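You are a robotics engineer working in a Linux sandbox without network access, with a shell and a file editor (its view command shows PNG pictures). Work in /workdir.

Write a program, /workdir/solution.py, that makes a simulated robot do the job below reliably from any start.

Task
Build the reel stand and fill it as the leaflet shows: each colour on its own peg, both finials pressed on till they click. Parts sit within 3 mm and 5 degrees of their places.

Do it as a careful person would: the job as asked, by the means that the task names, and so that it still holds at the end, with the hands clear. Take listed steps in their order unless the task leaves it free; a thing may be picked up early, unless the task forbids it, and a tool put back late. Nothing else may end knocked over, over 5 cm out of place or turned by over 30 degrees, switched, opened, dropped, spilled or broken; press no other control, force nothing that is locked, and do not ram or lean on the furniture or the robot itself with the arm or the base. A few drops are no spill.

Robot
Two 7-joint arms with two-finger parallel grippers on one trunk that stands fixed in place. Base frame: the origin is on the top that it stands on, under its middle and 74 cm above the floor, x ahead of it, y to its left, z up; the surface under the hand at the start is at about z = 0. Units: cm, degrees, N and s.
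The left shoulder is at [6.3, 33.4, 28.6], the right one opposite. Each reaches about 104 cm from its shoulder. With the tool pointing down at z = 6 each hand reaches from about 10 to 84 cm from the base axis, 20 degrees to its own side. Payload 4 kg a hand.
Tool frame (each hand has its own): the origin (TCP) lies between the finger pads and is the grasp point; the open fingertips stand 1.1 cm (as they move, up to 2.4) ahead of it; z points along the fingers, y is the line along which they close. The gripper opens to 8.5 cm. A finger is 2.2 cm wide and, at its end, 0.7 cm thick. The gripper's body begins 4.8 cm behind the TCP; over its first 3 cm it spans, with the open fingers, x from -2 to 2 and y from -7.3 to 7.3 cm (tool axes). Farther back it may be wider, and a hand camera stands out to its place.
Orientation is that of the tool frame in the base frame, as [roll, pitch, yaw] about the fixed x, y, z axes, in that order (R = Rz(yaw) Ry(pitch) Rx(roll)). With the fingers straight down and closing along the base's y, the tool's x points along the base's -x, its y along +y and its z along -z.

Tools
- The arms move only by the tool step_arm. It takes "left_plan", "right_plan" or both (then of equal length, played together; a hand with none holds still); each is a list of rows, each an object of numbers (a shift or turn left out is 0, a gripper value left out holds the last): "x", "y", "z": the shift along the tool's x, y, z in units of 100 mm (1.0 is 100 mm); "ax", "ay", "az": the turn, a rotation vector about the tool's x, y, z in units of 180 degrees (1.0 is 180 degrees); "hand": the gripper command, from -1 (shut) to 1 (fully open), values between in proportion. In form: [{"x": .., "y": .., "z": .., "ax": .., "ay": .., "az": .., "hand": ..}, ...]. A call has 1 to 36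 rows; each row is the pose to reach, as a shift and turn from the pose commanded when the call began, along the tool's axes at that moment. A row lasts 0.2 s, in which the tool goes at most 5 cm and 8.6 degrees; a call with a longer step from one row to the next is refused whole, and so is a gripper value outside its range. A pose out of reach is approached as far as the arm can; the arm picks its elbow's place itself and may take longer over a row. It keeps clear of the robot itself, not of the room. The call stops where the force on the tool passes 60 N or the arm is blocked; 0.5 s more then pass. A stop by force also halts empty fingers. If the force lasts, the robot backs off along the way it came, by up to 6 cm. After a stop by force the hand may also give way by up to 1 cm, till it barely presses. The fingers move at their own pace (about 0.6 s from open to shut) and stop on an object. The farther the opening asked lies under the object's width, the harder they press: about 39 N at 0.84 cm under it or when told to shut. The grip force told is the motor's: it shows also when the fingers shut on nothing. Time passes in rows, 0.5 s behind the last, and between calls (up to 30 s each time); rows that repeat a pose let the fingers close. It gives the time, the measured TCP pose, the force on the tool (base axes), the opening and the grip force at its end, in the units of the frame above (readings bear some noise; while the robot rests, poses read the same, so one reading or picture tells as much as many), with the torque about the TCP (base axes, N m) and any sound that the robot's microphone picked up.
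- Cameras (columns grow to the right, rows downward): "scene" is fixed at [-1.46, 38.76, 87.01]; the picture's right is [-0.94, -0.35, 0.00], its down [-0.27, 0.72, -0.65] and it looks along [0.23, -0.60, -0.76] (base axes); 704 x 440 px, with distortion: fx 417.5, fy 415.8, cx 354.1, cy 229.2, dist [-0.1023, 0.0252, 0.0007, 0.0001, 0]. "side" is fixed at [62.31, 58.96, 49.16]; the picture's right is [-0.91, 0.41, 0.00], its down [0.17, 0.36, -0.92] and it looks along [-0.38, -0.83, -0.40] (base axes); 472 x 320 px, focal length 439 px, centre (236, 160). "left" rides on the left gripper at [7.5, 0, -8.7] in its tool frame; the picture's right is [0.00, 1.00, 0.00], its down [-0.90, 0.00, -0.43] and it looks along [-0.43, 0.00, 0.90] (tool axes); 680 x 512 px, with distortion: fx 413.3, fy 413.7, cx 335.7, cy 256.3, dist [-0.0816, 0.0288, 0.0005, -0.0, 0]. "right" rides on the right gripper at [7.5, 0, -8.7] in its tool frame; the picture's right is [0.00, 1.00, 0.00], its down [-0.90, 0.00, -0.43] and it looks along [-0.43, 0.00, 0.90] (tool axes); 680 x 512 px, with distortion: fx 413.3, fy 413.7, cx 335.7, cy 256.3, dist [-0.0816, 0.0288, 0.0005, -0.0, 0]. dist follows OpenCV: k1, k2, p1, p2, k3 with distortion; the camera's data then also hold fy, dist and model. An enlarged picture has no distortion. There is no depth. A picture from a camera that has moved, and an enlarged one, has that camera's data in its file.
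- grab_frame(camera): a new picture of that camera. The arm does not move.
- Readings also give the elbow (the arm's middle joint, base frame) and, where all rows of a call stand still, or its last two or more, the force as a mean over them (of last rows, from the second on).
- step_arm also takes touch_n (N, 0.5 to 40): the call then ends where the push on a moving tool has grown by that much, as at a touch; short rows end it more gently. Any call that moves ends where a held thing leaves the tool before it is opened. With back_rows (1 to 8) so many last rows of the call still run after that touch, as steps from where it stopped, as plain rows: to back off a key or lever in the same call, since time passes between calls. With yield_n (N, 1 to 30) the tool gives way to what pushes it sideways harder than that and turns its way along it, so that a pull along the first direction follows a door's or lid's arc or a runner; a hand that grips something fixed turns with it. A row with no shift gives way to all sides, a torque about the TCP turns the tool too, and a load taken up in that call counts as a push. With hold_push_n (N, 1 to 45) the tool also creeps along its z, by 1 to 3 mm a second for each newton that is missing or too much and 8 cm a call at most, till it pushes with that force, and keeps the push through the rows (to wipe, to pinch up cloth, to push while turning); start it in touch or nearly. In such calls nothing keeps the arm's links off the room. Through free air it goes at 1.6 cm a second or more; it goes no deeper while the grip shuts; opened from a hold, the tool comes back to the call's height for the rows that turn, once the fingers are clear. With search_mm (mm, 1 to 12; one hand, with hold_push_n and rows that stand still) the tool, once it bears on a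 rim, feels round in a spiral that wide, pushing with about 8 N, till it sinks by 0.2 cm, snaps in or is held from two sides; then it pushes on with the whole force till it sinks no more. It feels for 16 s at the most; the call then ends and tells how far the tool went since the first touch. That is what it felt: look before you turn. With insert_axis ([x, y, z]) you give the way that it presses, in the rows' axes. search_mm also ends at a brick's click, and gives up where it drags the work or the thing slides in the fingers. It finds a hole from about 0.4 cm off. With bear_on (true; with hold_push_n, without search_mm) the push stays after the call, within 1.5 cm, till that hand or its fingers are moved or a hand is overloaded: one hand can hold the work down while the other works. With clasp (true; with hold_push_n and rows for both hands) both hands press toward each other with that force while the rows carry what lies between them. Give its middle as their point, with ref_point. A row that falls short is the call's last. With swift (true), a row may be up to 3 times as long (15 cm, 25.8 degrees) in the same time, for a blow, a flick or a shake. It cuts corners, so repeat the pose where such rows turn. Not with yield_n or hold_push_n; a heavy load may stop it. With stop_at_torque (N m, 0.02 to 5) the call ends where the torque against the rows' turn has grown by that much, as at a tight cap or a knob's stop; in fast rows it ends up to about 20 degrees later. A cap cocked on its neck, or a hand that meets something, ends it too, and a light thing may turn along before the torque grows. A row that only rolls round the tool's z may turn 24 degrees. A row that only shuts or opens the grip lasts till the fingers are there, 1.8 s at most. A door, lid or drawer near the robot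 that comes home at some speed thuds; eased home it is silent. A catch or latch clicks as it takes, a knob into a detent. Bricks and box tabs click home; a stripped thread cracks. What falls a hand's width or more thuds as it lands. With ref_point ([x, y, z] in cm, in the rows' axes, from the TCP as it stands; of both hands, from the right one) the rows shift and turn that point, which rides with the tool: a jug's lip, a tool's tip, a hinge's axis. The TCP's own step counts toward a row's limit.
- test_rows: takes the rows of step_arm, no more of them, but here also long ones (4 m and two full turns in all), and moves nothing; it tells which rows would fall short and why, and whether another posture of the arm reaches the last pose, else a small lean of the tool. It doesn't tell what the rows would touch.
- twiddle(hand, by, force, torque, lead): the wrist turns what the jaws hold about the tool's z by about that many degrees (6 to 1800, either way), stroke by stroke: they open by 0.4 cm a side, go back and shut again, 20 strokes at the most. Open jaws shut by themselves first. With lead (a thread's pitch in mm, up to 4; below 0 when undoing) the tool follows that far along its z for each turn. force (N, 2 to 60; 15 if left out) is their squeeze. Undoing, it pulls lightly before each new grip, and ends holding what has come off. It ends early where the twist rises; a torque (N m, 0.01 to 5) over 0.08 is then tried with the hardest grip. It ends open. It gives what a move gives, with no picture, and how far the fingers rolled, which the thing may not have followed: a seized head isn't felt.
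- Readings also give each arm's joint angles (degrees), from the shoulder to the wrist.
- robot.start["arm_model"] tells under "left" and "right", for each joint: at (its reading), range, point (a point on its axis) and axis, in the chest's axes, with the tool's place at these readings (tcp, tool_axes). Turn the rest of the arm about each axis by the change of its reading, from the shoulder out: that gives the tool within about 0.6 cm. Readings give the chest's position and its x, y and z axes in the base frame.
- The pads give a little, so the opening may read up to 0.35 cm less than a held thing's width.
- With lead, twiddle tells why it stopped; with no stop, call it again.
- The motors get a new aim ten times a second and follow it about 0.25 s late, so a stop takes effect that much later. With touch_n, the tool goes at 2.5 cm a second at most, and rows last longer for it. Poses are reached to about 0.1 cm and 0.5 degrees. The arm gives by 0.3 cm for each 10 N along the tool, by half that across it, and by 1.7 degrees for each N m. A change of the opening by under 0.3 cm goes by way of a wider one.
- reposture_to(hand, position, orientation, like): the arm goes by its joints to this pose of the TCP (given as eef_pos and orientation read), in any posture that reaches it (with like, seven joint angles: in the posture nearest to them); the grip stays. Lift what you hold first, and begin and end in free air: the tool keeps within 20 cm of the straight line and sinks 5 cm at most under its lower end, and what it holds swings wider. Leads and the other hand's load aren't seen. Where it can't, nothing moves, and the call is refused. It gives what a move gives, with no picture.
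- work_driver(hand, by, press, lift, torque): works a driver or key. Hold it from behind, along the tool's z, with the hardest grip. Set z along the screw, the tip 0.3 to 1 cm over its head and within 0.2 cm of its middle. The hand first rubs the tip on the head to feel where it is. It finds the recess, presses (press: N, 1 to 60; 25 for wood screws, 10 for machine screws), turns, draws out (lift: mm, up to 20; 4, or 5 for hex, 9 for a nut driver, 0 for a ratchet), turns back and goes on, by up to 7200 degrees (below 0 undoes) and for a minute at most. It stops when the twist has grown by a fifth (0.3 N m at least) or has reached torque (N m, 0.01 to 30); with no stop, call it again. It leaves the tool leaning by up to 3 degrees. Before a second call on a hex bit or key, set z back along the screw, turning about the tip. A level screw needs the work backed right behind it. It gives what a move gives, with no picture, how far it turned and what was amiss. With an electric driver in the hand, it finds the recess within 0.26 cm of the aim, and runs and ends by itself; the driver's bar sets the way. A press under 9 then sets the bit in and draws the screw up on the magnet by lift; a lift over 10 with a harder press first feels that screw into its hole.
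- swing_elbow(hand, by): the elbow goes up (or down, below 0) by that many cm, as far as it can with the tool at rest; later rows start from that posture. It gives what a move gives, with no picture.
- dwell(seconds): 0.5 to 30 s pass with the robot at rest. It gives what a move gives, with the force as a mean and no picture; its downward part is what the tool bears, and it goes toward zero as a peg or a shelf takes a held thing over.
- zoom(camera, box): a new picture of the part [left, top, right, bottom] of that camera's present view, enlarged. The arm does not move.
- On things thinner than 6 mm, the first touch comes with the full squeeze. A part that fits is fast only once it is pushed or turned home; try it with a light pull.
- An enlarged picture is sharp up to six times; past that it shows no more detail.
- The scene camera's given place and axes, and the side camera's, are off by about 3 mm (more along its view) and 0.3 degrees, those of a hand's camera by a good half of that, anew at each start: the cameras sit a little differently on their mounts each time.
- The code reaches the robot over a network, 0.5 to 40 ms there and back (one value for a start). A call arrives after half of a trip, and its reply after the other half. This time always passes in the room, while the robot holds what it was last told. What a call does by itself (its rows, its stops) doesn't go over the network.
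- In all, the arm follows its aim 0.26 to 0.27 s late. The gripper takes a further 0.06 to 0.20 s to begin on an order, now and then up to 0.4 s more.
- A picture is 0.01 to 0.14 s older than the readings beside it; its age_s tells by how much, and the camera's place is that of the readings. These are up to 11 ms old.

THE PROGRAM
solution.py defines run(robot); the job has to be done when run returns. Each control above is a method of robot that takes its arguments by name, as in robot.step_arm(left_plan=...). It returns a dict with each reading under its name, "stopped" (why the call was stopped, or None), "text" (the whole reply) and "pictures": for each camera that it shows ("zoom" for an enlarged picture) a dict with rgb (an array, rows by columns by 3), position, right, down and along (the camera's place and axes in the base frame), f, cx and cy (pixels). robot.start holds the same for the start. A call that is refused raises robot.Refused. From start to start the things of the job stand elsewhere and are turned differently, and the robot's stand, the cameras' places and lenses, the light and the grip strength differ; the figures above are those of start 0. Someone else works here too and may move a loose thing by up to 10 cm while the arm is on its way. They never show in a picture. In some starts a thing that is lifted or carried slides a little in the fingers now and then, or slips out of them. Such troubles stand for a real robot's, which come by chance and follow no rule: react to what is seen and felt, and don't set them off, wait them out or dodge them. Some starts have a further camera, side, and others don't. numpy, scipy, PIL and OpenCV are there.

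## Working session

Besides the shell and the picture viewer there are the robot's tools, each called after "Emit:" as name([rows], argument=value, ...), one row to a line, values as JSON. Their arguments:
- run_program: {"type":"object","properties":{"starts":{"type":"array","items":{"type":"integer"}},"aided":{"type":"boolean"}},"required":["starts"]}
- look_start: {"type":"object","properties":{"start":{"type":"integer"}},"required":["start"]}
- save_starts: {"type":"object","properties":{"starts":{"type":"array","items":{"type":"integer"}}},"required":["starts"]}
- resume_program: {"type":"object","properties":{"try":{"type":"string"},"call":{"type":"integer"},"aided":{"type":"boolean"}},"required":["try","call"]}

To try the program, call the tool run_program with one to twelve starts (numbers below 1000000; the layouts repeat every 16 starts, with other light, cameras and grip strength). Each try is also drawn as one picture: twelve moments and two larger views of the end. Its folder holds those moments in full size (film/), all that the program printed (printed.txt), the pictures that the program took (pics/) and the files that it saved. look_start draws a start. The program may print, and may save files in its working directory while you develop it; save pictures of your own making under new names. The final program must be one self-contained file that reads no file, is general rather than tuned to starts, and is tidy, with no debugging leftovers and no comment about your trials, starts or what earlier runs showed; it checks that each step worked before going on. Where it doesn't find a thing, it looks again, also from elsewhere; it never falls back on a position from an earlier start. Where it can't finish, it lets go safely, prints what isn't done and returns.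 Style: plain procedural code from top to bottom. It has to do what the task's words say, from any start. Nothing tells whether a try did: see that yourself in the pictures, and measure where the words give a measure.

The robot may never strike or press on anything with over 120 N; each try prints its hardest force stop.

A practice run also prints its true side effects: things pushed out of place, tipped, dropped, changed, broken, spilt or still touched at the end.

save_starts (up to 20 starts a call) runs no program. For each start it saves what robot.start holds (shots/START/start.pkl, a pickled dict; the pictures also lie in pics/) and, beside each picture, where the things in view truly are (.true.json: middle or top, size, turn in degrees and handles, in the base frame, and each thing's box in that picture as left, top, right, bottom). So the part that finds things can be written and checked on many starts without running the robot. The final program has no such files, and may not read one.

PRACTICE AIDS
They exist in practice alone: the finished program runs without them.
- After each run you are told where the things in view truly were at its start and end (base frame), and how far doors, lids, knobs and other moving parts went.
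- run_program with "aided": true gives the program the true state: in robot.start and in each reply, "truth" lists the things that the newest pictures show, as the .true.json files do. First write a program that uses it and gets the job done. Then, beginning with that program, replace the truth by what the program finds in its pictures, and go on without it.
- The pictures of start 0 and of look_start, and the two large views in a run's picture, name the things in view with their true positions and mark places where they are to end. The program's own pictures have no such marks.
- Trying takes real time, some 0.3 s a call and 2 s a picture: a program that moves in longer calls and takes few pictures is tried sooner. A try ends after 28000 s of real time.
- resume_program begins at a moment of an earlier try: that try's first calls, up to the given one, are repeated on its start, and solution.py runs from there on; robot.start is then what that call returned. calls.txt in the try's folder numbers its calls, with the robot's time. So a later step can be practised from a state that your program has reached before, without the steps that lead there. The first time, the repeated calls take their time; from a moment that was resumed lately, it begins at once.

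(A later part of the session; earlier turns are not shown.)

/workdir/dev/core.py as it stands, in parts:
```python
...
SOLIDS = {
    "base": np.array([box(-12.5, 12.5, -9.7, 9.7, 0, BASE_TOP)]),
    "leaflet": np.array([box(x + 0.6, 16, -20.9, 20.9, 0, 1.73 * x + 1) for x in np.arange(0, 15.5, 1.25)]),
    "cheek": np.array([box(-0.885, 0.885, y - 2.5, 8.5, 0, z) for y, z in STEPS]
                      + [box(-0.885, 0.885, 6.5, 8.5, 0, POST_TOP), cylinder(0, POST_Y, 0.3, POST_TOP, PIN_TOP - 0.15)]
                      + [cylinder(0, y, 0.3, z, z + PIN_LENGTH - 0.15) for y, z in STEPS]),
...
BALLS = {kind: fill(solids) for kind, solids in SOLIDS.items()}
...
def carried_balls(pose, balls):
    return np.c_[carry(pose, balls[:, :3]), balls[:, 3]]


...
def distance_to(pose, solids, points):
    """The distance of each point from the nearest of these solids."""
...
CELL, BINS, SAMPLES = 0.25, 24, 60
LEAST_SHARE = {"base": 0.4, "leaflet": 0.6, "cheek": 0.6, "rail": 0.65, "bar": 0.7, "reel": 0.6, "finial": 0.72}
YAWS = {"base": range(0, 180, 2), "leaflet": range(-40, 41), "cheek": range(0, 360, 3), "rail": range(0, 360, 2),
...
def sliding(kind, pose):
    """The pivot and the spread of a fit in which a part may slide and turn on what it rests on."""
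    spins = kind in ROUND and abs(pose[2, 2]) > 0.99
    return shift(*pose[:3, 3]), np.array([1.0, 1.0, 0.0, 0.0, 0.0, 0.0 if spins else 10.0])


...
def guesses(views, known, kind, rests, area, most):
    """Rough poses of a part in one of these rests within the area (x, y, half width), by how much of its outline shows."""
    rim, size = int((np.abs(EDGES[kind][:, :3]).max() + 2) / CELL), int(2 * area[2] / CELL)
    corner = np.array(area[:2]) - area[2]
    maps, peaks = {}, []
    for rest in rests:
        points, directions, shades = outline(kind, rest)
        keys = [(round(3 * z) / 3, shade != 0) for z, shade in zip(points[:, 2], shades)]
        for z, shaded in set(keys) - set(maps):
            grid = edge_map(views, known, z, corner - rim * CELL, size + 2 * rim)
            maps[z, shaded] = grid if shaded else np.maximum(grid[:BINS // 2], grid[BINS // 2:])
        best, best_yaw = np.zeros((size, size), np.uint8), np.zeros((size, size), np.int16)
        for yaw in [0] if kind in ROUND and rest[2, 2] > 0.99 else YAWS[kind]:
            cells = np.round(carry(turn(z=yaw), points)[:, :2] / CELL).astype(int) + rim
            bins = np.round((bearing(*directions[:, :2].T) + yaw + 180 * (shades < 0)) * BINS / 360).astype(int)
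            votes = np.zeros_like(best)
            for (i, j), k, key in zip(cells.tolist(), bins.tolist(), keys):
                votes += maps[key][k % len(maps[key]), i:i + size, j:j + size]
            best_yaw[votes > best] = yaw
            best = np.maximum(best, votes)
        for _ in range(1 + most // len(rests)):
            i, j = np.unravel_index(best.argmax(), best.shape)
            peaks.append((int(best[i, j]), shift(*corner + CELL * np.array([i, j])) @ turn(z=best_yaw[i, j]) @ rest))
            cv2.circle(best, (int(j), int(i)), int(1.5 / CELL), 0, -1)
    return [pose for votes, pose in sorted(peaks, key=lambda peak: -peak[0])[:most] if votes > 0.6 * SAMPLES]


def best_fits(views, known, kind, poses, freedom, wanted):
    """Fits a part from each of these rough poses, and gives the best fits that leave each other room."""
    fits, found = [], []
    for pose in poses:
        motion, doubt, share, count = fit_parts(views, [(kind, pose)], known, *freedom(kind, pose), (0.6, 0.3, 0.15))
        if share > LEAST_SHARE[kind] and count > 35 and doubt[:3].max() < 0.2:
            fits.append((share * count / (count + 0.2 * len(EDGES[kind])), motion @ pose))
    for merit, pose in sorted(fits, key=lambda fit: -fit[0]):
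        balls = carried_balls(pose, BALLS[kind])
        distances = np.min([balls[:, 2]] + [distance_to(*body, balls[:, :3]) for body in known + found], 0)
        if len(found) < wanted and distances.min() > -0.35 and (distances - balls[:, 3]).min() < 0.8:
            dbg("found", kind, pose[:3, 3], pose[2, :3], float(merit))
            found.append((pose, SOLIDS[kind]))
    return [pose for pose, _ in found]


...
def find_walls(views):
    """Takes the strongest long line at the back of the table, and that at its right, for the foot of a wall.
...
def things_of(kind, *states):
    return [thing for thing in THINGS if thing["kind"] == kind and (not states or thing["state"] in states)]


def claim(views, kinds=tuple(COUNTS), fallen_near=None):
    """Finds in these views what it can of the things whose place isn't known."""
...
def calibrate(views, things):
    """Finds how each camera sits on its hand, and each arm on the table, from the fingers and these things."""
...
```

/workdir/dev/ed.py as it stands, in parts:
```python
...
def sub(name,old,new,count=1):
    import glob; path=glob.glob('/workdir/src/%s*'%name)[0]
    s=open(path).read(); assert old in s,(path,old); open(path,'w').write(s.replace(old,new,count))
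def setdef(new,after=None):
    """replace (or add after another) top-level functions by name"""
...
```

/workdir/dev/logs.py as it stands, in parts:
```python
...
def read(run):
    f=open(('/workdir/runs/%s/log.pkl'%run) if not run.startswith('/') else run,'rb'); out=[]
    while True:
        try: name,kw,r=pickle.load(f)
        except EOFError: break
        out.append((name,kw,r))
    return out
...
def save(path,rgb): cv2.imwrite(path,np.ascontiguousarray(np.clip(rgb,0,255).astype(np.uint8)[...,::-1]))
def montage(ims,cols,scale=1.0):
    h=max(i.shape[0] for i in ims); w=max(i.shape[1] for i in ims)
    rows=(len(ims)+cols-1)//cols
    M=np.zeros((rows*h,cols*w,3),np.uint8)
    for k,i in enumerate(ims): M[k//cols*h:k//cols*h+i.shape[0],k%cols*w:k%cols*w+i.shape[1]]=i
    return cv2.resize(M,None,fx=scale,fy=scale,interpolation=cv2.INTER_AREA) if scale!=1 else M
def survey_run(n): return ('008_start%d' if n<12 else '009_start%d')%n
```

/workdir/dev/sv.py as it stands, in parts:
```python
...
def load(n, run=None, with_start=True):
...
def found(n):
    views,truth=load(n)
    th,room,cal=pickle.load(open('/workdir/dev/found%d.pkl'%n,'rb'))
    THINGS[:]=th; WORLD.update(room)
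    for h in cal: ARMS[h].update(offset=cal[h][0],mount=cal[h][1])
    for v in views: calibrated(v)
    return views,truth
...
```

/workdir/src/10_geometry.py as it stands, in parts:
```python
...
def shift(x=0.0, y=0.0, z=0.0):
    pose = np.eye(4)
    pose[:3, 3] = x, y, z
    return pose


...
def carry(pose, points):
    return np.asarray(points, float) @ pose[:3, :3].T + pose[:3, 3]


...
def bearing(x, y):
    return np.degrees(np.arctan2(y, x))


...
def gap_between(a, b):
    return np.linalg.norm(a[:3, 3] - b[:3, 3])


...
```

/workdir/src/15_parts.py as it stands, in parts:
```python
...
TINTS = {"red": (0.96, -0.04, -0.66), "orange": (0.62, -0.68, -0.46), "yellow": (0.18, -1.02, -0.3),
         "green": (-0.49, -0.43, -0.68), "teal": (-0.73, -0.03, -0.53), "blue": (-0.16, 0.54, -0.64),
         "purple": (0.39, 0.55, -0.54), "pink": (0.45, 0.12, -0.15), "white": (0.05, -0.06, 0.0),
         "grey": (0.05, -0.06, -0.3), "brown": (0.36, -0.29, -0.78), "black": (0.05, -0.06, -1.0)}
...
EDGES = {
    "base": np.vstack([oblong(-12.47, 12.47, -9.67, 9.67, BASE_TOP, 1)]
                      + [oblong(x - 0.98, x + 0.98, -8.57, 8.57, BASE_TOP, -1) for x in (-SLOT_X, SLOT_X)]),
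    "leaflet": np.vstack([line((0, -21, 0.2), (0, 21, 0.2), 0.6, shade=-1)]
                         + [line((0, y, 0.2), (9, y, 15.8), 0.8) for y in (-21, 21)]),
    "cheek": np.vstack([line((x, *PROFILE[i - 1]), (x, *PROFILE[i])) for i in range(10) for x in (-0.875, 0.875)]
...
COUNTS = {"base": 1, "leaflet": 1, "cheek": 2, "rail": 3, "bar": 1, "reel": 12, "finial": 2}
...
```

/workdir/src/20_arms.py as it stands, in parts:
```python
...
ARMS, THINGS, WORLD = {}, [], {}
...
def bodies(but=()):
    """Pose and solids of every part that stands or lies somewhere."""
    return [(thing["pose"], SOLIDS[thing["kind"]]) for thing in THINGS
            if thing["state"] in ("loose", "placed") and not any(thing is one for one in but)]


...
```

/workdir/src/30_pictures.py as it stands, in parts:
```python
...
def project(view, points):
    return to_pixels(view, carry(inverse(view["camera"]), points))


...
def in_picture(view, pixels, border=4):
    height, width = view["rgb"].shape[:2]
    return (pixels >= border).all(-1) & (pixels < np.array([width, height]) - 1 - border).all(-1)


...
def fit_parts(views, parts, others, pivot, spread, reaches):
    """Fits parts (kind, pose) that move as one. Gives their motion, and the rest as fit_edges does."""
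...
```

```bash
cd /workdir/dev && for f in build.py wrap.py ed.py sv.py t5.py both.sh t9.py mock.py st.py tr.py pv.py ov.py logs.py; do echo "=== $f"; cat $f; done
```

```text
=== build.py
"""build.py [final | extra.py]: src/*.py -> core.py and solution.py"""
import glob,sys,re
src='\n\n\n'.join(open(f).read().strip('\n') for f in sorted(glob.glob('/workdir/src/*.py')))+'\n'
open('/workdir/dev/core.py','w').write(src+"\ndef dbg(*a):\n    if VERBOSE: print('  #',*['%.2f' % v if isinstance(v, float) else v for v in a])\nVERBOSE=True\n")
if sys.argv[1:]==['final']:
    src=re.sub(r'^ *dbg\(.*\n','',src,flags=re.M)
else:
    src+=''.join(open(f).read() for f in sys.argv[1:])+open('/workdir/dev/wrap.py').read()
compile(src,'solution.py','exec')
open('/workdir/solution.py','w').write(src)
=== wrap.py


# ---- practice wrapper (not part of the final program)
import pickle as _pickle, time as _time, sys as _sys
_run = run
class _Rec:
    def __init__(s, robot):
        s.r = robot; s.start = robot.start; s.Refused = robot.Refused; s.n = 0
        s.f = open('log.pkl', 'wb'); s.t = open('trace.txt', 'w'); s.put('start', {}, robot.start)
    def put(s, name, kw, r):
        q = r
        if isinstance(r, dict):
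            q = dict(r); q['pictures'] = {c: dict(p, rgb=cv2.imencode('.png', p['rgb'])[1]) for c, p in r['pictures'].items()}
        _pickle.dump((name, kw, q), s.f); s.f.flush()
    def __getattr__(s, name):
        def call(**kw):
            s.n += 1
            who = '/'.join(_sys._getframe(i).f_code.co_name for i in (3, 2, 1))
            try: r = getattr(s.r, name)(**kw)
            except s.r.Refused as e:
                s.put(name, kw, str(e)); s.t.write('%d %s %s REFUSED %s\n' % (s.n, who, name, e)); raise
            s.put(name, kw, r)
            if name == 'grab_frame': _snap()
            h = kw.get('hand') or kw.get('camera') or ('left' if 'left_plan' in kw else 'right' if 'right_plan' in kw else s.__dict__.get('h', 'left')); s.h = h
            if 'time' in r:
                extra = [l for l in r['text'].split('\n') if not l.startswith(('left', 'right', 'chest', 'time'))]
                s.t.write('%d t%.0f %s %s p%s F%s w%.2f g%.0f J%s %s %s\n' % (s.n, r['time'], who, h[0], r[h+'_eef_pos'], r[h+'_wrist_force'], r[h+'_grip_width'], r[h+'_grip_force'], [round(v) for v in r[h+'_joint angles']], r['stopped'] or '', extra or ''))
            else: s.t.write('%d %s %s %s\n' % (s.n, who, name, h[0]))
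            s.t.flush()
            return r
        return call
def run(robot):
    global _REC
    np.set_printoptions(precision=2, suppress=True, linewidth=200)
    _REC = _Rec(robot); t = _time.time(); c = _time.process_time()
    try: _run(_REC)
    finally: print('real %.0f s, cpu %.0f s' % (_time.time()-t, _time.process_time()-c))
def dbg(*a):
    if a[0] == 'STEP': _snap('step')
    _REC.t.write('   # ' + ' '.join('%.2f' % v if isinstance(v, float) else str(v) for v in a) + '\n'); _REC.t.flush()
def _snap(tag=''):
    f = _sys._getframe(); loc = {}
    while f:
        for k in ('steps', 'step', 'plan'):
            if k in f.f_locals and k not in loc: loc[k] = f.f_locals[k]
        f = f.f_back
    W = dict(WORLD, first={h: dict(v, rgb=None, edges=None) for h, v in WORLD['first'].items()})
    with open('states.pkl', 'ab') as o: _pickle.dump((_REC.n, tag, THINGS, ARMS, W, loc), o)
=== ed.py
import re
def sub(name,old,new,count=1):
    import glob; path=glob.glob('/workdir/src/%s*'%name)[0]
    s=open(path).read(); assert old in s,(path,old); open(path,'w').write(s.replace(old,new,count))
def setdef(new,after=None):
    """replace (or add after another) top-level functions by name"""
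    import glob
    for block in re.split(r'\n\n\n(?=def )',new.strip('\n')):
        name=re.match(r'def (\w+)',block).group(1); done=False
        for target,keep in ((name,False),(after,True)):
            for path in sorted(glob.glob('/workdir/src/*.py')):
                s=open(path).read(); m=re.search(r'^def %s\(.*?(?=\n\n\n|\n*\Z)'%target,s,re.S|re.M)
                if m and not done:
                    open(path,'w').write(s[:m.start()]+(m.group(0)+'\n\n\n' if keep else '')+block+s[m.end():]); done=True
        assert done,name
        after=name
def deldef(name):
    import glob
    for path in sorted(glob.glob('/workdir/src/*.py')):
        s=open(path).read(); t=re.sub(r'^def %s\(.*?(\n\n\n|\n*\Z)'%name,'',s,flags=re.S|re.M)
        if t!=s: open(path,'w').write(t); return
    assert 0,name
=== sv.py
from logs import *
import core
from core import *
import time
np.set_printoptions(precision=2,suppress=True,linewidth=200)
def load(n, run=None, with_start=True):
    L=read(run or survey_run(n)); st=dec(L[0][2]); begin(st)
    views=[make_view(h,st['pictures'][h]) for h in SIDES] if with_start else []
    truth={t['name']:t for t in st.get('truth',[])}
    for nm,kw,r in L[1:]:
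        if not isinstance(r,dict): continue
        if 'time' in r and 'left_eef_pos' in r: note(r)
        for t in r.get('truth') or []: truth[t['name']]=t
        if nm=='grab_frame': views.append(make_view(kw['camera'],dec(r)['pictures'][kw['camera']]))
    return views,truth
def draw(view,parts,scale=1,others=()):
    im=cv2.resize(view['rgb'],None,fx=scale,fy=scale,interpolation=cv2.INTER_CUBIC)
    for kind,pose in parts:
        e=shown_edges(view,kind,pose,[(p,SOLIDS[k]) for k,p in parts if p is not pose]+list(others))
        if not len(e): continue
        px=to_pixels(view,edge_points(e,inverse(view['camera'])@pose)[0])
        for u,v in (px+0.5)*scale-0.5: cv2.circle(im,(int(round(u)),int(round(v))),int(scale>1.6),(0,255,255),-1)
    return im
def all_views(run):
    L=read(run); st=dec(L[0][2]); begin(st); views=[]
    for k,(nm,kw,r) in enumerate(L):
        if not isinstance(r,dict) or k==0: continue
        if 'left_eef_pos' in r: note(r)
        if nm in('grab_frame','zoom'):
            v=make_view(kw['camera'],list(dec(r)['pictures'].values())[0]); v['call']=k; views.append(v)
    return views
def found(n):
    views,truth=load(n)
    th,room,cal=pickle.load(open('/workdir/dev/found%d.pkl'%n,'rb'))
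    THINGS[:]=th; WORLD.update(room)
    for h in cal: ARMS[h].update(offset=cal[h][0],mount=cal[h][1])
    for v in views: calibrated(v)
    return views,truth
def states(run):
    f=open('/workdir/runs/%s/states.pkl'%run,'rb'); out={}
    while True:
        try: s=pickle.load(f)
        except EOFError: return out
        out[s[0],s[1]]=pickle.dumps(s[2:])
def restore(L,S,n,tag=''):
    """state just after picture n was taken; gives the view and the callers' step/plan"""
    th,ar,w,loc=pickle.loads(S[n,tag]); THINGS[:]=th; ARMS.update(ar); WORLD.update(w)
    for v in WORLD['first'].values(): v['rgb']=np.zeros((512,680,3),np.uint8)
    if L[n][0]!='grab_frame': return None,loc
    h=L[n][1]['camera']; view=make_view(h,dec(L[n][2])['pictures'][h]); ARMS[h]['bias']=ARMS[h]['reading'][:3,3]-view['tool'][:3,3]
    return view,loc
def draw_hits(view,kind,pose,others,scale=2.5,gain=3,gamma=.7,pad=14):
    e=shown_edges(view,kind,pose,others); P=inverse(view['camera'])@pose; pt=edge_points(e,P)[0]; px=to_pixels(view,pt); a,nn,st=find_edges(view,e,P,2.5)
    im=cv2.resize((255*(view['rgb']/255.)**gamma).astype(np.uint8),None,fx=scale,fy=scale,interpolation=cv2.INTER_CUBIC)
    for p,q,s in zip(px,a,st):
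        A=tuple(np.round((p+.5)*scale-.5).astype(int).tolist()); B=tuple(np.round((p+gain*(q-p)+.5)*scale-.5).astype(int).tolist())
        if s<.5: cv2.circle(im,A,2,(0,0,255),-1)
        else: cv2.line(im,A,B,(0,255,0) if np.linalg.norm(p-q)<1 else (255,0,0),1); cv2.circle(im,A,1,(255,255,0),-1)
    lo=np.maximum((px.min(0)-pad)*scale,0).astype(int); hi=((px.max(0)+pad)*scale).astype(int)
    return im[lo[1]:hi[1],lo[0]:hi[0]]
def row(ims):
    h=max(i.shape[0] for i in ims); return np.hstack([np.pad(i,((0,h-i.shape[0]),(0,4),(0,0))) for i in ims])
=== t5.py
from sv import *
import sys
for n in map(int,sys.argv[1:]):
    views,truth=load(n); t=time.time(); log=[]; core.dbg=lambda *a: log.append(a)
    tr=read(survey_run(n))[0][2]['truth']
    claim(views,['base']); find_walls(views); calibrate(views,THINGS[:1]); WORLD['walls']=[]
    WORLD["leaflets"] = [(pose, SOLIDS["leaflet"]) for pose in find(views, "leaflet", 2, 0.65)]
    claim(views, ["cheek", "rail"])
    calibrate(views, [thing for thing in THINGS if thing["state"] == "loose"])
    claim(views); find_walls(views)
    err=max(min(np.linalg.norm(th['pose'][:2,3]-t_['centre'][:2]) for th in THINGS if t_['name'].endswith(th['kind'])) for t_ in tr)
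    R=things_of('reel','loose'); i,j=linear_sum_assignment([[((r['tint']-np.array(c))**2).sum() for c in TINTS.values()] for r in R])
    named={list(TINTS)[b]:R[a] for a,b in zip(i,j)}
    bad=[t_['name'] for t_ in tr if t_['name'].endswith('reel') and (t_['name'].split()[0] not in named or np.linalg.norm(named[t_['name'].split()[0]]['pose'][:2,3]-t_['centre'][:2])>1)]
    print(n,'e%.2f'%err,bad,[th['kind'] for th in THINGS if th['state']=='lost'],' '.join('%.2f'%min([a[3] for a in log if a[0]=='found' and a[1]==k]+[1]) for k in COUNTS),
      'L',*[(a[2][:2].round(0).tolist(),round(a[3],2)) for a in log if a[0]=='found' and a[1]=='leaflet'],'W',*['%.0f/%d'%a[2:] for a in log if a[0]=='wall'],'let',*[np.array(a[1]) for a in log if a[0]=='lettering'],round(bearing(*things_of('bar')[0]['pose'][:2,0])),'%.0fs'%(time.time()-t),flush=True)
    pickle.dump((THINGS,{k:WORLD[k] for k in('leaflets','walls')},{h:(a['offset'],a['mount']) for h,a in ARMS.items()}),open('/workdir/dev/found%d.pkl'%n,'wb'))
=== both.sh
#!/bin/bash
export OMP_NUM_THREADS=1 OPENBLAS_NUM_THREADS=1
python3 $1 0 1 2 3 4 5 6 7 > /tmp/a 2>&1 & python3 $1 8 9 10 11 12 13 14 15 > /tmp/b 2>&1; wait; cat /tmp/a /tmp/b
=== t9.py
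from sv import *
import sys
core.VERBOSE=False
def desc(plan,th,goal):
    if plan is None: return 'NONE'
    h=plan['hand']; a=th['pose']@plan['take_spin']@plan['grasp']; b=goal@plan['give_spin']@plan['grasp']
    pitch=np.degrees(np.arcsin(plan['grasp'][2,0]))
    ga,gb=gaps_above(h,[a],plan['width']+0.7,th)[0],gaps_above(h,[b],plan['width']+0.5,th)[0]
    s=h[0].upper()+('%+d'%round(pitch) if abs(pitch)>1 else '')
    if th['kind']=='cheek': s+='@%.0f'%carry(plan['grasp'],[0,0,1.2])[1]
    if min(ga,gb)<0.3: s+='(%.2f,%.2f)'%(ga,gb)
    return s
for n in map(int,sys.argv[1:]):
  for flip in (0,180):
    views,truth=found(n); t=time.time(); out=[]
    B=THINGS[0]; B['pose']=B['pose']@turn(z=flip); B['state']='placed'; S=B['pose']
    seats=[('cheek',shift(x,0,0.8)) for x in(-10.5,10.5)]+[('rail',shift(0,y,z+0.8)) for y,z in STEPS[::-1]]+[('reel',shift(x,y,z+2)) for y,z in STEPS for x in PEGS_X]+[('bar',shift(0,7.5,14.3))]+[('finial',shift(x,7.5,16.5)) for x in(-10.5,10.5)]
    R=things_of('reel','loose'); i,j=linear_sum_assignment([[((r['tint']-np.array(c))**2).sum() for r in R] for c in TINTS.values()]); R=[R[k] for k in j]
    for kind,seat in seats:
        cands=[R.pop(0)] if kind=='reel' else things_of(kind,'loose')
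        P=[(plan_move(th,th['pose'],S@seat),th) for th in cands]
        plan,th=max(P,key=lambda p:-9 if p[0] is None else p[0]['merit'])
        out.append(desc(plan,th,S@seat)); th.update(pose=S@seat,state='placed')
        if plan: ARMS[plan['hand']]['parked']=False; ARMS[OTHER[plan['hand']]]['parked']=True
    print(n,S[:2,3].round(),'%4d'%wrap(bearing(*S[:2,0])-90),' '.join(out[:2]),'|',*out[2:5],'|',*out[5:17],'|',*out[17:],'%.0fs'%(time.time()-t),flush=True)
=== mock.py
import sys; sys.path.insert(0,'/workdir/dev')
import core, pickle, json, numpy as np
from core import *
np.set_printoptions(precision=2,suppress=True,linewidth=200)
class Mock:
    class Refused(Exception): pass
    def __init__(s,n):
        s.start=pickle.load(open(f'/workdir/shots/{n}/start.pkl','rb'))
        s.start['truth']=json.load(open(f'/workdir/shots/{n}/pics/000_scene.true.json'))['things']
        s.r=dict(s.start); s.T={}
        for h in SIDES:
            T=shift(*s.r[h+'_eef_pos']);T[:3,:3]=Rotation.from_euler('xyz',s.r[h+'_orientation'],degrees=True).as_matrix();s.T[h]=T
    def set(s,h,T):
        s.T[h]=T;q,e,w=postures(h,T[None]);s.r=dict(s.r)
        assert abs(q[0,6]-s.r[h+'_joint angles'][6])<100,('q7 jump',q,s.r[h+'_joint angles'])
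        s.r.update({h+'_eef_pos':list(T[:3,3]),h+'_orientation':list(Rotation.from_matrix(T[:3,:3]).as_euler('xyz',degrees=True)),h+'_joint angles':list(q[0]),h+'_elbow':list(e[0])})
    def step_arm(s,**kw):
        for h in SIDES:
            T0=s.T[h]
            for r in kw.get(h+'_plan',[]):
                T=T0@shift(r['x']*10,r['y']*10,r['z']*10)@turn(r['ax']*180,r['ay']*180,r['az']*180)
                assert gap_between(T,s.T[h])<5 and np.linalg.norm(turn_of(inverse(T)@s.T[h]))<8.6
                s.set(h,T); s.r['time']+=.2
                if 'hand' in r: s.r[h+'_grip_width']=(r['hand']+1)*4.25
        return s.r
    def dwell(s,**k): return s.r
    def grab_frame(s,camera):
        C=s.T[camera]@MOUNT
        return {'pictures':{camera:dict(s.start['pictures'][camera],position=C[:3,3],right=C[:3,0],down=C[:3,1],along=C[:3,2])}}
if __name__=='__main__':
    exec(open(sys.argv[1]).read(),core.__dict__)
    for n in range(16):
        m=Mock(n);core.run(m);print(n,round(m.r['time']))
=== st.py
"""st.py run... : one line per STEP"""
import sys,re
for run in sys.argv[1:]:
    print('==',run); n=0; cur=''
    for l in open('/workdir/runs/%s/trace.txt'%run):
        m=re.match(r'(\d+) ',l)
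        if m: n=int(m.group(1))
        w=l.split()
        if l.startswith('   # STEP'):
            if cur: print(cur)
            m=re.match(r"   # STEP (\w+) (\w+) (\w+) \('\w+', (\d+)\) (.*)",l); cur='%d %s %s %s%s%s:'%(n,m.group(1),m.group(2)[:2],m.group(3)[0],m.group(4),'' if l.strip().endswith('None') else ' via')
        elif l.startswith('   # left'): cur+=' (%s %s%s)'%(w[2],w[3],' click' if w[4]=='True' else '')
        elif l.startswith('   # seated'):
            m=re.search(r'\] ([\d.]+) \[.*\] ([\d.]+) (\d+)',l); cur+=' S%s/%s/%s'%m.groups()
        elif 'no way' in l: cur+=' noway'
        elif 'REFUSED' in l: cur+=' REFUSED@%d'%n
        elif 'left the tool' in l: cur+=' SLIP@%d'%n
        elif 'feel_for' in l: cur+=' feel'
        elif 'stopped' in l and 'as much as was asked' not in l: cur+=' STOP@%d'%n
        elif 'take/glide' in l and 'as was asked' in l: cur+=' taketouch@%d'%n
        elif l.startswith('   # load') and (int(w[-1])>0): cur+=' L%s/%s'%(w[-3],w[-1])
        elif l.startswith('   # stand') and float(w[-2])<0.6: cur+=' st%s/%s@%d'%(w[-2],w[-1],n)
        elif 'look_over/look' in l and 'grab' in l: cur+=' o'
        if 'heard' in l and 'snap' not in l: cur+=' '+re.search(r'heard: (\w+)',l).group(1)
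    print(cur)
=== tr.py
"""tr.py run [from [to]] [-c] [-j] : compact trace"""
import sys,re,glob
a=[x for x in sys.argv[1:] if not x.startswith('-')]; only='-c' in sys.argv; J='-j' in sys.argv
lo=int(a[1]) if len(a)>1 else 0; hi=int(a[2]) if len(a)>2 else 1e9; n=0
for l in open('/workdir/runs/%s/trace.txt'%a[0]):
    l=l.rstrip()
    m=re.match(r'(\d+) ',l)
    if m: n=int(m.group(1))
    if not lo<=n<=hi: continue
    k=re.match(r'(.*) (J\[[^\]]*\]) (.*?) ?(\[[\'"].*)?$',l+' ')
    extra=''
    if k:
        extra=(k.group(4) or k.group(3)).strip()
        extra=re.sub(r'stopped in row \d+ \(\w+ hand\): ','STOP ',extra)
        extra=re.sub(r'; the commanded pose (now lies.*?tool got|is now the measured one)','',extra).replace('STOP the force on the tool changed by as much as was asked','TOUCH')
        extra=re.sub(r"'hardest press[^']*', 'stops so far: \d+'",'',extra).replace('[]','')
        l=k.group(1)+(' '+k.group(2) if J else '')+' '+extra
    if m and ('grab_frame' in l or 'look/call' in l) and not extra: continue
    if m and only and extra in('','["TOUCH"]') and 'REFUSED' not in l: continue
    l=l.replace('/follow','').replace('/call','').replace('do_step/','').replace(', ',' '); l=re.sub(r' +',' ',l).replace('[ ','[').replace(' ]',']')
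    print((l if m else '%d'%n+l)[:300])
=== pv.py
"""pv.py run scale cols call... : montage of the program's pictures"""
import sys
from logs import *
L=read(sys.argv[1]); ims=[]
for k in map(int,sys.argv[4:]):
    while not(isinstance(L[k][2],dict) and L[k][2]['pictures']): k+=1
    im=list(dec(L[k][2])['pictures'].values())[0]['rgb'].copy(); cv2.putText(im,str(k),(5,22),0,0.8,(255,255,0),2); ims.append(im)
save('/workdir/view/p.png',montage(ims,int(sys.argv[3]),float(sys.argv[2])))
=== ov.py
"""ov.py scale cols run:call... : pictures with the known state drawn on (state of the next snapshot if call ends with +)"""
import sys
from sv import *
ims=[]; C={}
for a in sys.argv[3:]:
    if ':' in a: run,a=a.split(':')
    if run not in C: C[run]=read(run),states(run)
    L,S=C[run]; n=int(a.rstrip('+-'))
    while (n,'') not in S: n+=1
    v,loc=restore(L,S,n); h=v['hand']
    if a.endswith('+'):
        if ARMS[h]['holds'] is not None: see_load(v); see_stand(v)
        else: see_loose(v)
    parts=[(t['kind'],t['pose']) for t in THINGS if t['state'] in('loose','placed')]
    if ARMS[h]['holds'] is not None: parts.append((ARMS[h]['holds']['kind'],v['tool']@ARMS[h]['holds']['in_hand']))
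    im=draw(v,[] if a.endswith('-') else parts,float(sys.argv[1])); cv2.putText(im,'%s %d'%(run[4:],n),(5,22),0,0.7,(255,255,0),2); ims.append(im)
save('/workdir/view/p.png',montage(ims,int(sys.argv[2])))
=== logs.py
"""helpers to read practice logs"""
import pickle, cv2, numpy as np, glob
def read(run):
    f=open(('/workdir/runs/%s/log.pkl'%run) if not run.startswith('/') else run,'rb'); out=[]
    while True:
        try: name,kw,r=pickle.load(f)
        except EOFError: break
        out.append((name,kw,r))
    return out
def dec(r):
    if not isinstance(r,dict): return r
    q=dict(r); q['pictures']={c:dict(p,rgb=cv2.imdecode(p['rgb'],1)) for c,p in r['pictures'].items()}
    return q
def save(path,rgb): cv2.imwrite(path,np.ascontiguousarray(np.clip(rgb,0,255).astype(np.uint8)[...,::-1]))
def montage(ims,cols,scale=1.0):
    h=max(i.shape[0] for i in ims); w=max(i.shape[1] for i in ims)
    rows=(len(ims)+cols-1)//cols
    M=np.zeros((rows*h,cols*w,3),np.uint8)
    for k,i in enumerate(ims): M[k//cols*h:k//cols*h+i.shape[0],k%cols*w:k%cols*w+i.shape[1]]=i
    return cv2.resize(M,None,fx=scale,fy=scale,interpolation=cv2.INTER_AREA) if scale!=1 else M
def survey_run(n): return ('008_start%d' if n<12 else '009_start%d')%n
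```

```bash
cd /workdir/dev && cat > t5.py <<'EOF'
from sv import *
import sys, resource
for n in map(int,sys.argv[1:]):
    views,truth=load(n); t=time.time(); log=[]; core.dbg=lambda *a: log.append(a)
    tr=read(survey_run(n))[0][2]['truth']
    claim(views,['base']); find_walls(views); calibrate(views,THINGS[:1]); WORLD['walls']=[]
    claim(views, ["leaflet", "cheek", "rail"])
    calibrate(views, [thing for thing in THINGS if thing["state"] == "loose" and thing["kind"]!="leaflet"])
    claim(views); find_walls(views)
    err=max(min(np.linalg.norm(th['pose'][:2,3]-t_['centre'][:2]) for th in THINGS if t_['name'].endswith(th['kind'])) for t_ in tr)
    R=things_of('reel','loose'); C=np.array([[((r['tint']-np.array(c))**2).sum() for c in TINTS.values()] for r in R]); i,j=linear_sum_assignment(C)
    best=C[i,j].sum(); second=9
    for a,b in zip(i,j):
        D=C.copy(); D[a,b]=99; p,q=linear_sum_assignment(D); second=min(second,D[p,q].sum()-best)
    named={list(TINTS)[b]:R[a] for a,b in zip(i,j)}
    bad=[t_['name'] for t_ in tr if t_['name'].endswith('reel') and (t_['name'].split()[0] not in named or np.linalg.norm(named[t_['name'].split()[0]]['pose'][:2,3]-t_['centre'][:2])>1)]
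    print(n,'e%.2f'%err,bad,[th['kind'] for th in THINGS if th['state']=='lost'],' '.join('%.2f'%min([a[4] for a in log if a[0]=='found' and a[1]==k]+[1]) for k in COUNTS),
      'L',(THINGS[1]['pose'][:2,3]).round(0),round(THINGS[1]['pose'][1,3]-THINGS[0]['pose'][1,3]),round(bearing(*THINGS[1]['pose'][:2,0])),'W',*['%.0f/%d'%a[2:] for a in log if a[0]=='wall'],'tint %.2f %.2f'%(np.sqrt(C[i,j].max()),second),'%.0fs'%(time.time()-t),resource.getrusage(0).ru_maxrss//1000,flush=True)
    pickle.dump((THINGS,{k:WORLD[k] for k in('walls','bounds')},{h:(a['offset'],a['mount']) for h,a in ARMS.items()}),open('/workdir/dev/found%d.pkl'%n,'wb'))
EOF
python3 build.py && time ./both.sh t5.py
```

```text
Traceback (most recent call last):
  File "/workdir/dev/t5.py", line 6, in <module>
    claim(views,['base']); find_walls(views); calibrate(views,THINGS[:1]); WORLD['walls']=[]
    ~~~~~^^^^^^^^^^^^^^^^
  File "/workdir/dev/core.py", line 933, in claim
    poses = find_standing(views, kind, lost) if fallen_near is None else find_fallen(views, kind, lost, fallen_near)
            ~~~~~~~~~~~~~^^^^^^^^^^^^^^^^^^^
  File "/workdir/dev/core.py", line 876, in find_standing
    poses = guesses(views, known, kind, [np.eye(4)], area, len(lost) + 8)
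  File "/workdir/dev/core.py", line 845, in guesses
    votes += maps[key][k % len(maps[key]), i:i + size, j:j + size]
ValueError: operands could not be broadcast together with shapes (727,727) (0,727) (727,727) 
Traceback (most recent call last):
  File "/workdir/dev/t5.py", line 6, in <module>
    claim(views,['base']); find_walls(views); calibrate(views,THINGS[:1]); WORLD['walls']=[]
    ~~~~~^^^^^^^^^^^^^^^^
  File "/workdir/dev/core.py", line 933, in claim
    poses = find_standing(views, kind, lost) if fallen_near is None else find_fallen(views, kind, lost, fallen_near)
            ~~~~~~~~~~~~~^^^^^^^^^^^^^^^^^^^
  File "/workdir/dev/core.py", line 876, in find_standing
    poses = guesses(views, known, kind, [np.eye(4)], area, len(lost) + 8)
  File "/workdir/dev/core.py", line 845, in guesses
    votes += maps[key][k % len(maps[key]), i:i + size, j:j + size]
ValueError: operands could not be broadcast together with shapes (744,744) (0,744) (744,744) 
real	0m2.366s
user	0m2.996s
sys	0m0.757s
```

```bash
cd /workdir/dev && python3 - <<'EOF'
from ed import *
sub('40','int((np.abs(EDGES[kind][:, :3]).max() + 2) / CELL)','int(np.linalg.norm(EDGES[kind][:, :3], axis=1).max() / CELL) + 4')
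EOF
python3 build.py && time ./both.sh t5.py
```

```text
0 e0.10 [] [] 0.55 0.83 0.81 0.83 0.90 0.66 0.86 L [ 54. -25.] 1 3 W 74/102 84/82 74/82 84/82 tint 0.17 0.22 19s 367
1 e11.72 ['teal thread reel'] ['reel'] 0.45 0.79 0.83 0.86 0.94 0.67 0.86 L [ 53. -34.] -6 5 W 64/94 84/82 74/67 84/81 tint 0.22 0.14 20s 367
2 e0.16 [] [] 0.55 0.80 0.74 0.90 0.88 0.57 0.73 L [54.  6.] 0 0 W 64/99 54/81 74/68 54/84 tint 0.29 0.15 20s 367
3 e0.17 [] [] 0.69 0.75 0.81 0.81 0.92 0.66 0.83 L [51.  9.] 11 -8 W 74/96 64/81 74/74 64/82 tint 0.25 0.18 21s 367
4 e0.18 [] [] 0.82 0.79 0.80 0.81 0.89 0.57 0.82 L [ 53. -36.] -2 3 W 74/105 94/80 74/83 94/81 tint 0.22 0.21 20s 367
5 e0.24 [] [] 0.64 0.74 0.78 0.87 0.87 0.59 0.83 L [52.  6.] 2 5 W 74/99 54/85 74/67 54/81 tint 0.15 0.16 22s 375
6 e0.11 [] [] 0.72 0.83 0.74 0.87 0.88 0.63 0.83 L [ 54. -31.] 0 1 W 74/99 88/83 74/68 88/81 tint 0.25 0.16 20s 375
7 e0.13 [] [] 0.69 0.77 0.74 0.84 0.89 0.60 0.83 L [ 53. -33.] 1 -1 W 74/99 94/82 74/71 94/80 tint 0.12 0.13 21s 375
8 e0.15 [] [] 0.71 0.85 0.80 0.89 0.90 0.72 0.83 L [50. 13.] 5 -4 W 74/105 52/78 74/78 54/80 tint 0.26 0.22 19s 374
9 e0.17 [] [] 0.57 0.78 0.75 0.86 0.91 0.63 0.81 L [54.  6.] 5 0 W 74/89 54/60 74/65 54/61 tint 0.13 0.17 21s 374
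10 e0.25 [] [] 0.76 0.83 0.83 0.83 0.94 0.67 0.88 L [54. 17.] 0 0 W 64/99 44/76 74/75 44/77 tint 0.23 0.16 21s 374
11 e0.15 [] [] 0.45 0.81 0.74 0.89 0.89 0.59 0.84 L [48. -0.] 0 1 W 68/117 58/79 68/83 58/81 tint 0.25 0.18 22s 379
12 e0.18 [] [] 0.60 0.82 0.75 0.89 0.88 0.61 0.82 L [43. 20.] 9 1 W 68/108 48/79 68/90 48/80 tint 0.31 0.14 23s 379
13 e0.27 [] [] 0.62 0.81 0.78 0.89 0.92 0.59 0.83 L [54. 11.] 5 1 W 74/105 54/67 74/75 54/66 tint 0.23 0.14 23s 379
14 e7.55 ['pink thread reel'] ['reel'] 0.73 0.81 0.77 0.84 0.93 0.60 0.76 L [54.  6.] -1 0 W 62/89 52/69 74/70 54/71 tint 0.30 0.16 21s 379
15 e0.17 [] [] 0.63 0.80 0.80 0.87 0.92 0.67 0.86 L [54. 16.] 1 0 W 64/96 44/74 74/65 44/75 tint 0.38 0.20 22s 379
real	2m52.800s
user	5m18.191s
sys	0m9.871s
```

```bash
cd /workdir/dev && cat > t28.py <<'EOF'
from sv import *
import sys
core.VERBOSE=False
for n in map(int,sys.argv[1:]):
    views,truth=found(n); WORLD['walls']=[]
    R=things_of('reel'); true=[r['pose'] for r in R if r['state']=='loose']+[shift(*t['centre'][:2]) for k,t in truth.items() if k.endswith('reel')]
    for r in R+things_of('finial'): r['state']='lost'
    known=bodies()
    eyes = np.array([view["camera"][:3, 3] for view in views])
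    area = (*eyes[:, :2].mean(0), eyes[:, 2].max() + np.ptp(eyes[:, :2], axis=0).max() / 2)
    poses = guesses(views, known, 'reel', [np.eye(4)], area, 24)
    out=[]
    for p in poses:
        motion, doubt, share, count = fit_parts(views, [('reel', p)], known, *sliding('reel', p), (0.6, 0.3, 0.15))
        out.append(('' if min(gap_between(motion@p,q) for q in true)<0.5 else 'x')+'%.2f/%d'%(share,count))
    print(n,*out)
EOF
python3 t28.py 1 14 2 4
```

```text
1 0.92/1104 0.92/805 0.93/758 0.93/905 0.94/659 0.97/804 0.92/694 0.97/645 0.96/556 0.93/719 0.72/755 x0.31/872 x0.26/1150 x0.30/1046 x0.22/765 x0.28/833 x0.29/706 x0.24/1098 x0.24/657 x0.20/778 x0.20/917 x0.26/793 x0.18/453 x0.17/1105
14 0.91/969 0.89/736 0.93/912 0.91/694 0.93/650 0.90/551 0.91/653 0.95/623 0.93/500 0.85/495 0.65/611 x0.17/852 x0.20/964 x0.17/936 x0.22/688 x0.25/770 x0.23/880 x0.25/652 x0.20/966 x0.10/1058 x0.17/922 x0.17/934 x0.15/995 x0.23/494
2 0.90/1131 0.89/845 0.89/825 0.91/528 0.87/556 0.89/573 0.87/508 0.89/581 0.83/504 0.87/489 0.61/715 0.79/449 x0.20/942 x0.18/1127 x0.17/683 x0.20/826 x0.14/808 x0.14/777 x0.11/945 x0.23/664 x0.22/651 x0.14/782 x0.24/604 x0.14/933
4 0.88/735 0.84/737 0.84/708 0.85/736 0.89/742 0.82/703 0.90/527 0.82/426 0.89/321 0.97/311 0.61/651 x0.21/650 x0.14/474 x0.20/730 x0.19/632 x0.24/713 x0.27/782 x0.23/627 x0.26/570 0.97/179 x0.15/461 x0.28/719 x0.17/921 x0.28/657
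```

```bash
cd /workdir/dev && cat > t29.py <<'EOF'
from sv import *
import sys
core.VERBOSE=False
ims=[]
for n,name in ((1,'teal thread reel'),(14,'pink thread reel')):
    views,truth=found(n); WORLD['walls']=[]
    p=shift(*truth[name]['centre'][:2]); known=bodies()
    print(n,p[:2,3],[fit_parts([v],[('reel',p)],known,*sliding('reel',p),(0.6,0.3,0.15))[2:] for v in views])
    eyes = np.array([view["camera"][:3, 3] for view in views])
    area = (*eyes[:, :2].mean(0), eyes[:, 2].max() + np.ptp(eyes[:, :2], axis=0).max() / 2)
    print([q[:2,3].round().tolist() for q in guesses(views, known, 'reel', [np.eye(4)], area, 30)])
    for v in views:
        u=project(v,carry(p,[[0,0,3]]))[0]
        if in_picture(v,u): 
            im=np.pad(v['rgb'],((50,50),(50,50),(0,0))); ims.append(im[int(u[1]):int(u[1])+100,int(u[0]):int(u[0])+100])
            print([q[:2,3].round().tolist() for q in guesses([v], known, 'reel', [np.eye(4)], (*v['camera'][:3,3],), 6)])
save('/workdir/view/p.png',cv2.resize(montage(ims,5),None,fx=2,fy=2))
EOF
python3 t29.py
```

```text
1 [  1.5 -40.6] [(0.0, 0), (0.0, 0), (0.0, 0), (0.0, 0), (0.0, 0), (np.float32(0.95555556), 45), (np.float32(0.97604793), 167), (0.0, 0), (np.float32(0.974359), 39)]
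[[54.0, -46.0], [52.0, -24.0], [53.0, -41.0], [54.0, -44.0], [52.0, -22.0], [53.0, -42.0], [54.0, -47.0], [39.0, 23.0], [52.0, -25.0], [53.0, -46.0], [53.0, -23.0], [55.0, -42.0], [51.0, -21.0], [1.0, -41.0], [36.0, 24.0], [37.0, -34.0], [55.0, -40.0], [55.0, -45.0], [4.0, -41.0], [15.0, -44.0], [31.0, -75.0], [46.0, 29.0], [53.0, -39.0], [53.0, -25.0], [40.0, -8.0], [46.0, 22.0], [55.0, 29.0], [32.0, 2.0], [46.0, -14.0], [49.0, -70.0]]
[]
[[25.0, 31.0], [28.0, 31.0], [46.0, 27.0], [39.0, 23.0], [47.0, 22.0]]
[[2.0, -41.0], [28.0, -55.0], [46.0, -58.0], [4.0, -40.0], [47.0, -50.0], [48.0, -68.0]]
14 [ 16.9 -45.5] [(0.0, 0), (0.0, 0), (0.0, 0), (0.0, 0), (0.0, 0), (np.float32(0.9201077), 20), (np.float32(0.8179814), 168), (np.float32(0.66675806), 6), (0.0, 0)]
[[53.0, -2.0], [54.0, -7.0], [54.0, 15.0], [54.0, -4.0], [51.0, 4.0], [53.0, -5.0], [60.0, -22.0], [53.0, -8.0], [51.0, 6.0], [54.0, -0.0], [35.0, 4.0], [53.0, 17.0], [35.0, -8.0], [36.0, 2.0], [17.0, -46.0], [46.0, -19.0], [55.0, -6.0], [55.0, -2.0], [45.0, -46.0], [46.0, -20.0], [55.0, 17.0], [53.0, -14.0], [24.0, 61.0], [27.0, 63.0], [54.0, 13.0], [55.0, -7.0], [54.0, -31.0], [31.0, 19.0], [54.0, 18.0], [36.0, 54.0]]
[[45.0, -46.0]]
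[[17.0, -46.0], [27.0, -25.0], [46.0, -20.0], [17.0, -44.0], [43.0, -31.0], [54.0, -2.0]]
[[54.0, -32.0], [46.0, -45.0], [26.0, -42.0], [28.0, -26.0]]
```

View /workdir/view/p.png

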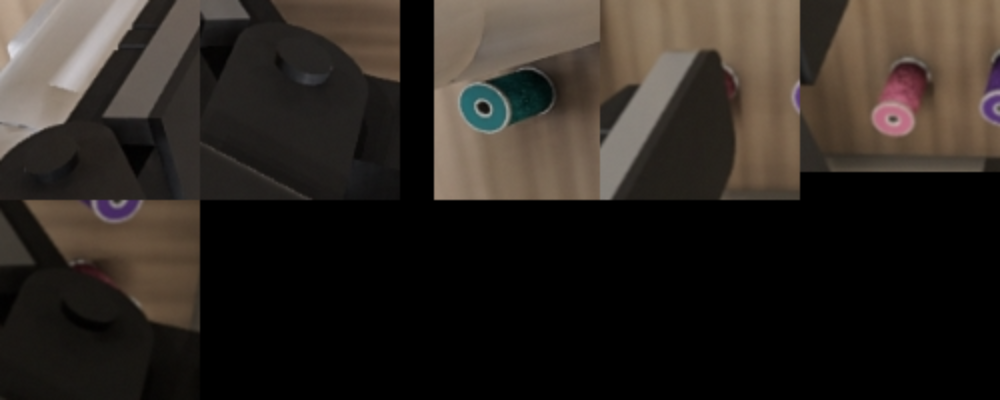

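```bash
cd /workdir/dev && python3 - <<'EOF'
from ed import *
setdef('''def may_rest(known, kind, pose, slack):
    """Whether a part at this pose bears on the table or on known bodies, and goes through none of them."""
    balls = carried_balls(pose, BALLS[kind])
    distances = np.min([balls[:, 2]] + [distance_to(*body, balls[:, :3]) for body in known], 0)
    return distances.min() > -slack and (distances - balls[:, 3]).min() < 2.3 * slack
''',after='upright')
sub('40','''        for _ in range(1 + most // len(rests)):''','''        for _ in range(2 + 3 * most // len(rests)):''')
sub('40','''    return [pose for votes, pose in sorted(peaks, key=lambda peak: -peak[0])[:most] if votes > 0.6 * SAMPLES]''',
'''    return [pose for votes, pose in sorted(peaks, key=lambda peak: -peak[0])[:6 * most]
            if votes > 0.6 * SAMPLES and may_rest(known, kind, pose, 0.35 if len(rests) == 1 else 0.8)][:most]''')
sub('40','''        balls = carried_balls(pose, BALLS[kind])
        distances = np.min([balls[:, 2]] + [distance_to(*body, balls[:, :3]) for body in known + found], 0)
        if len(found) < wanted and distances.min() > -0.35 and (distances - balls[:, 3]).min() < 0.8:''','''        if len(found) < wanted and may_rest(known + found, kind, pose, 0.35):''')
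sub('40','"reel": 0.6, "finial"','"reel": 0.52, "finial"')
sub('40','len(lost) + 8','len(lost) + 10')
EOF
python3 build.py && python3 -c "
from core import *
print({k:(len(v),len(EDGES[k])) for k,v in BALLS.items()})"; python3 t5.py 1 14
```

```text
{'base': (252, 346), 'leaflet': (2635, 116), 'cheek': (119, 466), 'rail': (66, 468), 'bar': (34, 292), 'reel': (13, 260), 'finial': (2, 100)}
1 e11.72 ['teal thread reel'] ['reel'] 0.45 0.79 0.83 0.86 0.94 0.67 0.86 L [ 53. -34.] -6 5 W 64/94 84/82 74/67 84/81 tint 0.22 0.14 22s 378
14 e7.55 ['pink thread reel'] ['reel'] 0.73 0.81 0.77 0.84 0.93 0.60 0.76 L [54.  6.] -1 0 W 62/89 52/69 74/70 54/71 tint 0.30 0.16 20s 378
```

```bash
cd /workdir/dev && python3 t29.py | cut -c1-400; python3 -c "
from core import *
print(BALLS['reel'].round(2)); print(SOLIDS['leaflet'][:3])"; python3 t28.py 1
```

```text
1 [  1.5 -40.6] [(0.0, 0), (0.0, 0), (0.0, 0), (0.0, 0), (0.0, 0), (np.float32(0.95555556), 45), (np.float32(0.97604793), 167), (0.0, 0), (np.float32(0.974359), 39)]
[[54.0, -46.0], [52.0, -24.0], [53.0, -41.0], [54.0, -44.0], [52.0, -22.0], [53.0, -42.0], [54.0, -47.0], [39.0, 23.0], [52.0, -25.0], [53.0, -46.0], [53.0, -23.0], [55.0, -42.0], [51.0, -21.0], [1.0, -41.0], [36.0, 24.0], [55.0, -40.0], [55.0, -45.0], [4.0, -41.0], [15.0, -44.0], [31.0, -75.0], [46.0, 29.0], [53.0, -39.0], [53.0, -25.0], [40.0, -8.0], [46.0, 22.0], [55.0, 29.0], [32.0, 2.0], [46.
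[]
[[25.0, 31.0], [28.0, 31.0], [46.0, 27.0], [39.0, 23.0], [47.0, 22.0]]
[[2.0, -41.0], [28.0, -55.0], [46.0, -58.0], [4.0, -40.0], [47.0, -50.0], [48.0, -68.0]]
14 [ 16.9 -45.5] [(0.0, 0), (0.0, 0), (0.0, 0), (0.0, 0), (0.0, 0), (np.float32(0.9201077), 20), (np.float32(0.8179814), 168), (np.float32(0.66675806), 6), (0.0, 0)]
[[53.0, -2.0], [54.0, -7.0], [54.0, 15.0], [54.0, -4.0], [53.0, -5.0], [60.0, -22.0], [53.0, -8.0], [54.0, -0.0], [53.0, 17.0], [35.0, -8.0], [17.0, -46.0], [46.0, -19.0], [55.0, -6.0], [55.0, -2.0], [45.0, -46.0], [46.0, -20.0], [55.0, 17.0], [53.0, -14.0], [24.0, 61.0], [27.0, 63.0], [54.0, 13.0], [55.0, -7.0], [54.0, -31.0], [54.0, 18.0], [36.0, 54.0], [42.0, -25.0], [46.0, 60.0], [25.0, -42.0]
[[45.0, -46.0]]
[[17.0, -46.0], [27.0, -25.0], [46.0, -20.0], [17.0, -44.0], [43.0, -31.0], [54.0, -2.0]]
[[54.0, -32.0], [46.0, -45.0], [26.0, -42.0], [28.0, -26.0]]
[[ 0.    0.    1.37  1.37]
 [ 0.    0.    2.2   1.37]
 [ 0.    0.    3.03  1.37]
 [ 0.   -1.32  0.11  0.11]
 [-1.32  0.    0.11  0.11]
 [ 0.    0.    0.11  0.11]
 [ 1.32  0.    0.11  0.11]
 [ 0.    1.32  0.11  0.11]
 [ 0.   -1.32  4.29  0.11]
 [-1.32  0.    4.29  0.11]
 [ 0.    0.    4.29  0.11]
 [ 1.32  0.    4.29  0.11]
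 [ 0.    1.32  4.29  0.11]]
[[ 8.3      0.       0.5      7.7     20.9      0.5      0.     ]
 [ 8.925    0.       1.58125  7.075   20.9      1.58125  0.     ]
 [ 9.55     0.       2.6625   6.45    20.9      2.6625   0.     ]]
1 0.92/1104 0.92/805 0.93/758 0.93/905 0.94/659 0.97/804 0.92/694 0.97/645 0.96/556 0.93/719 0.72/755 x0.31/872 x0.26/1150 x0.30/1046 x0.22/765 x0.28/833 x0.29/706 x0.24/1098 x0.24/657 x0.20/778 x0.20/917 x0.26/793 x0.18/453 x0.17/1105
```

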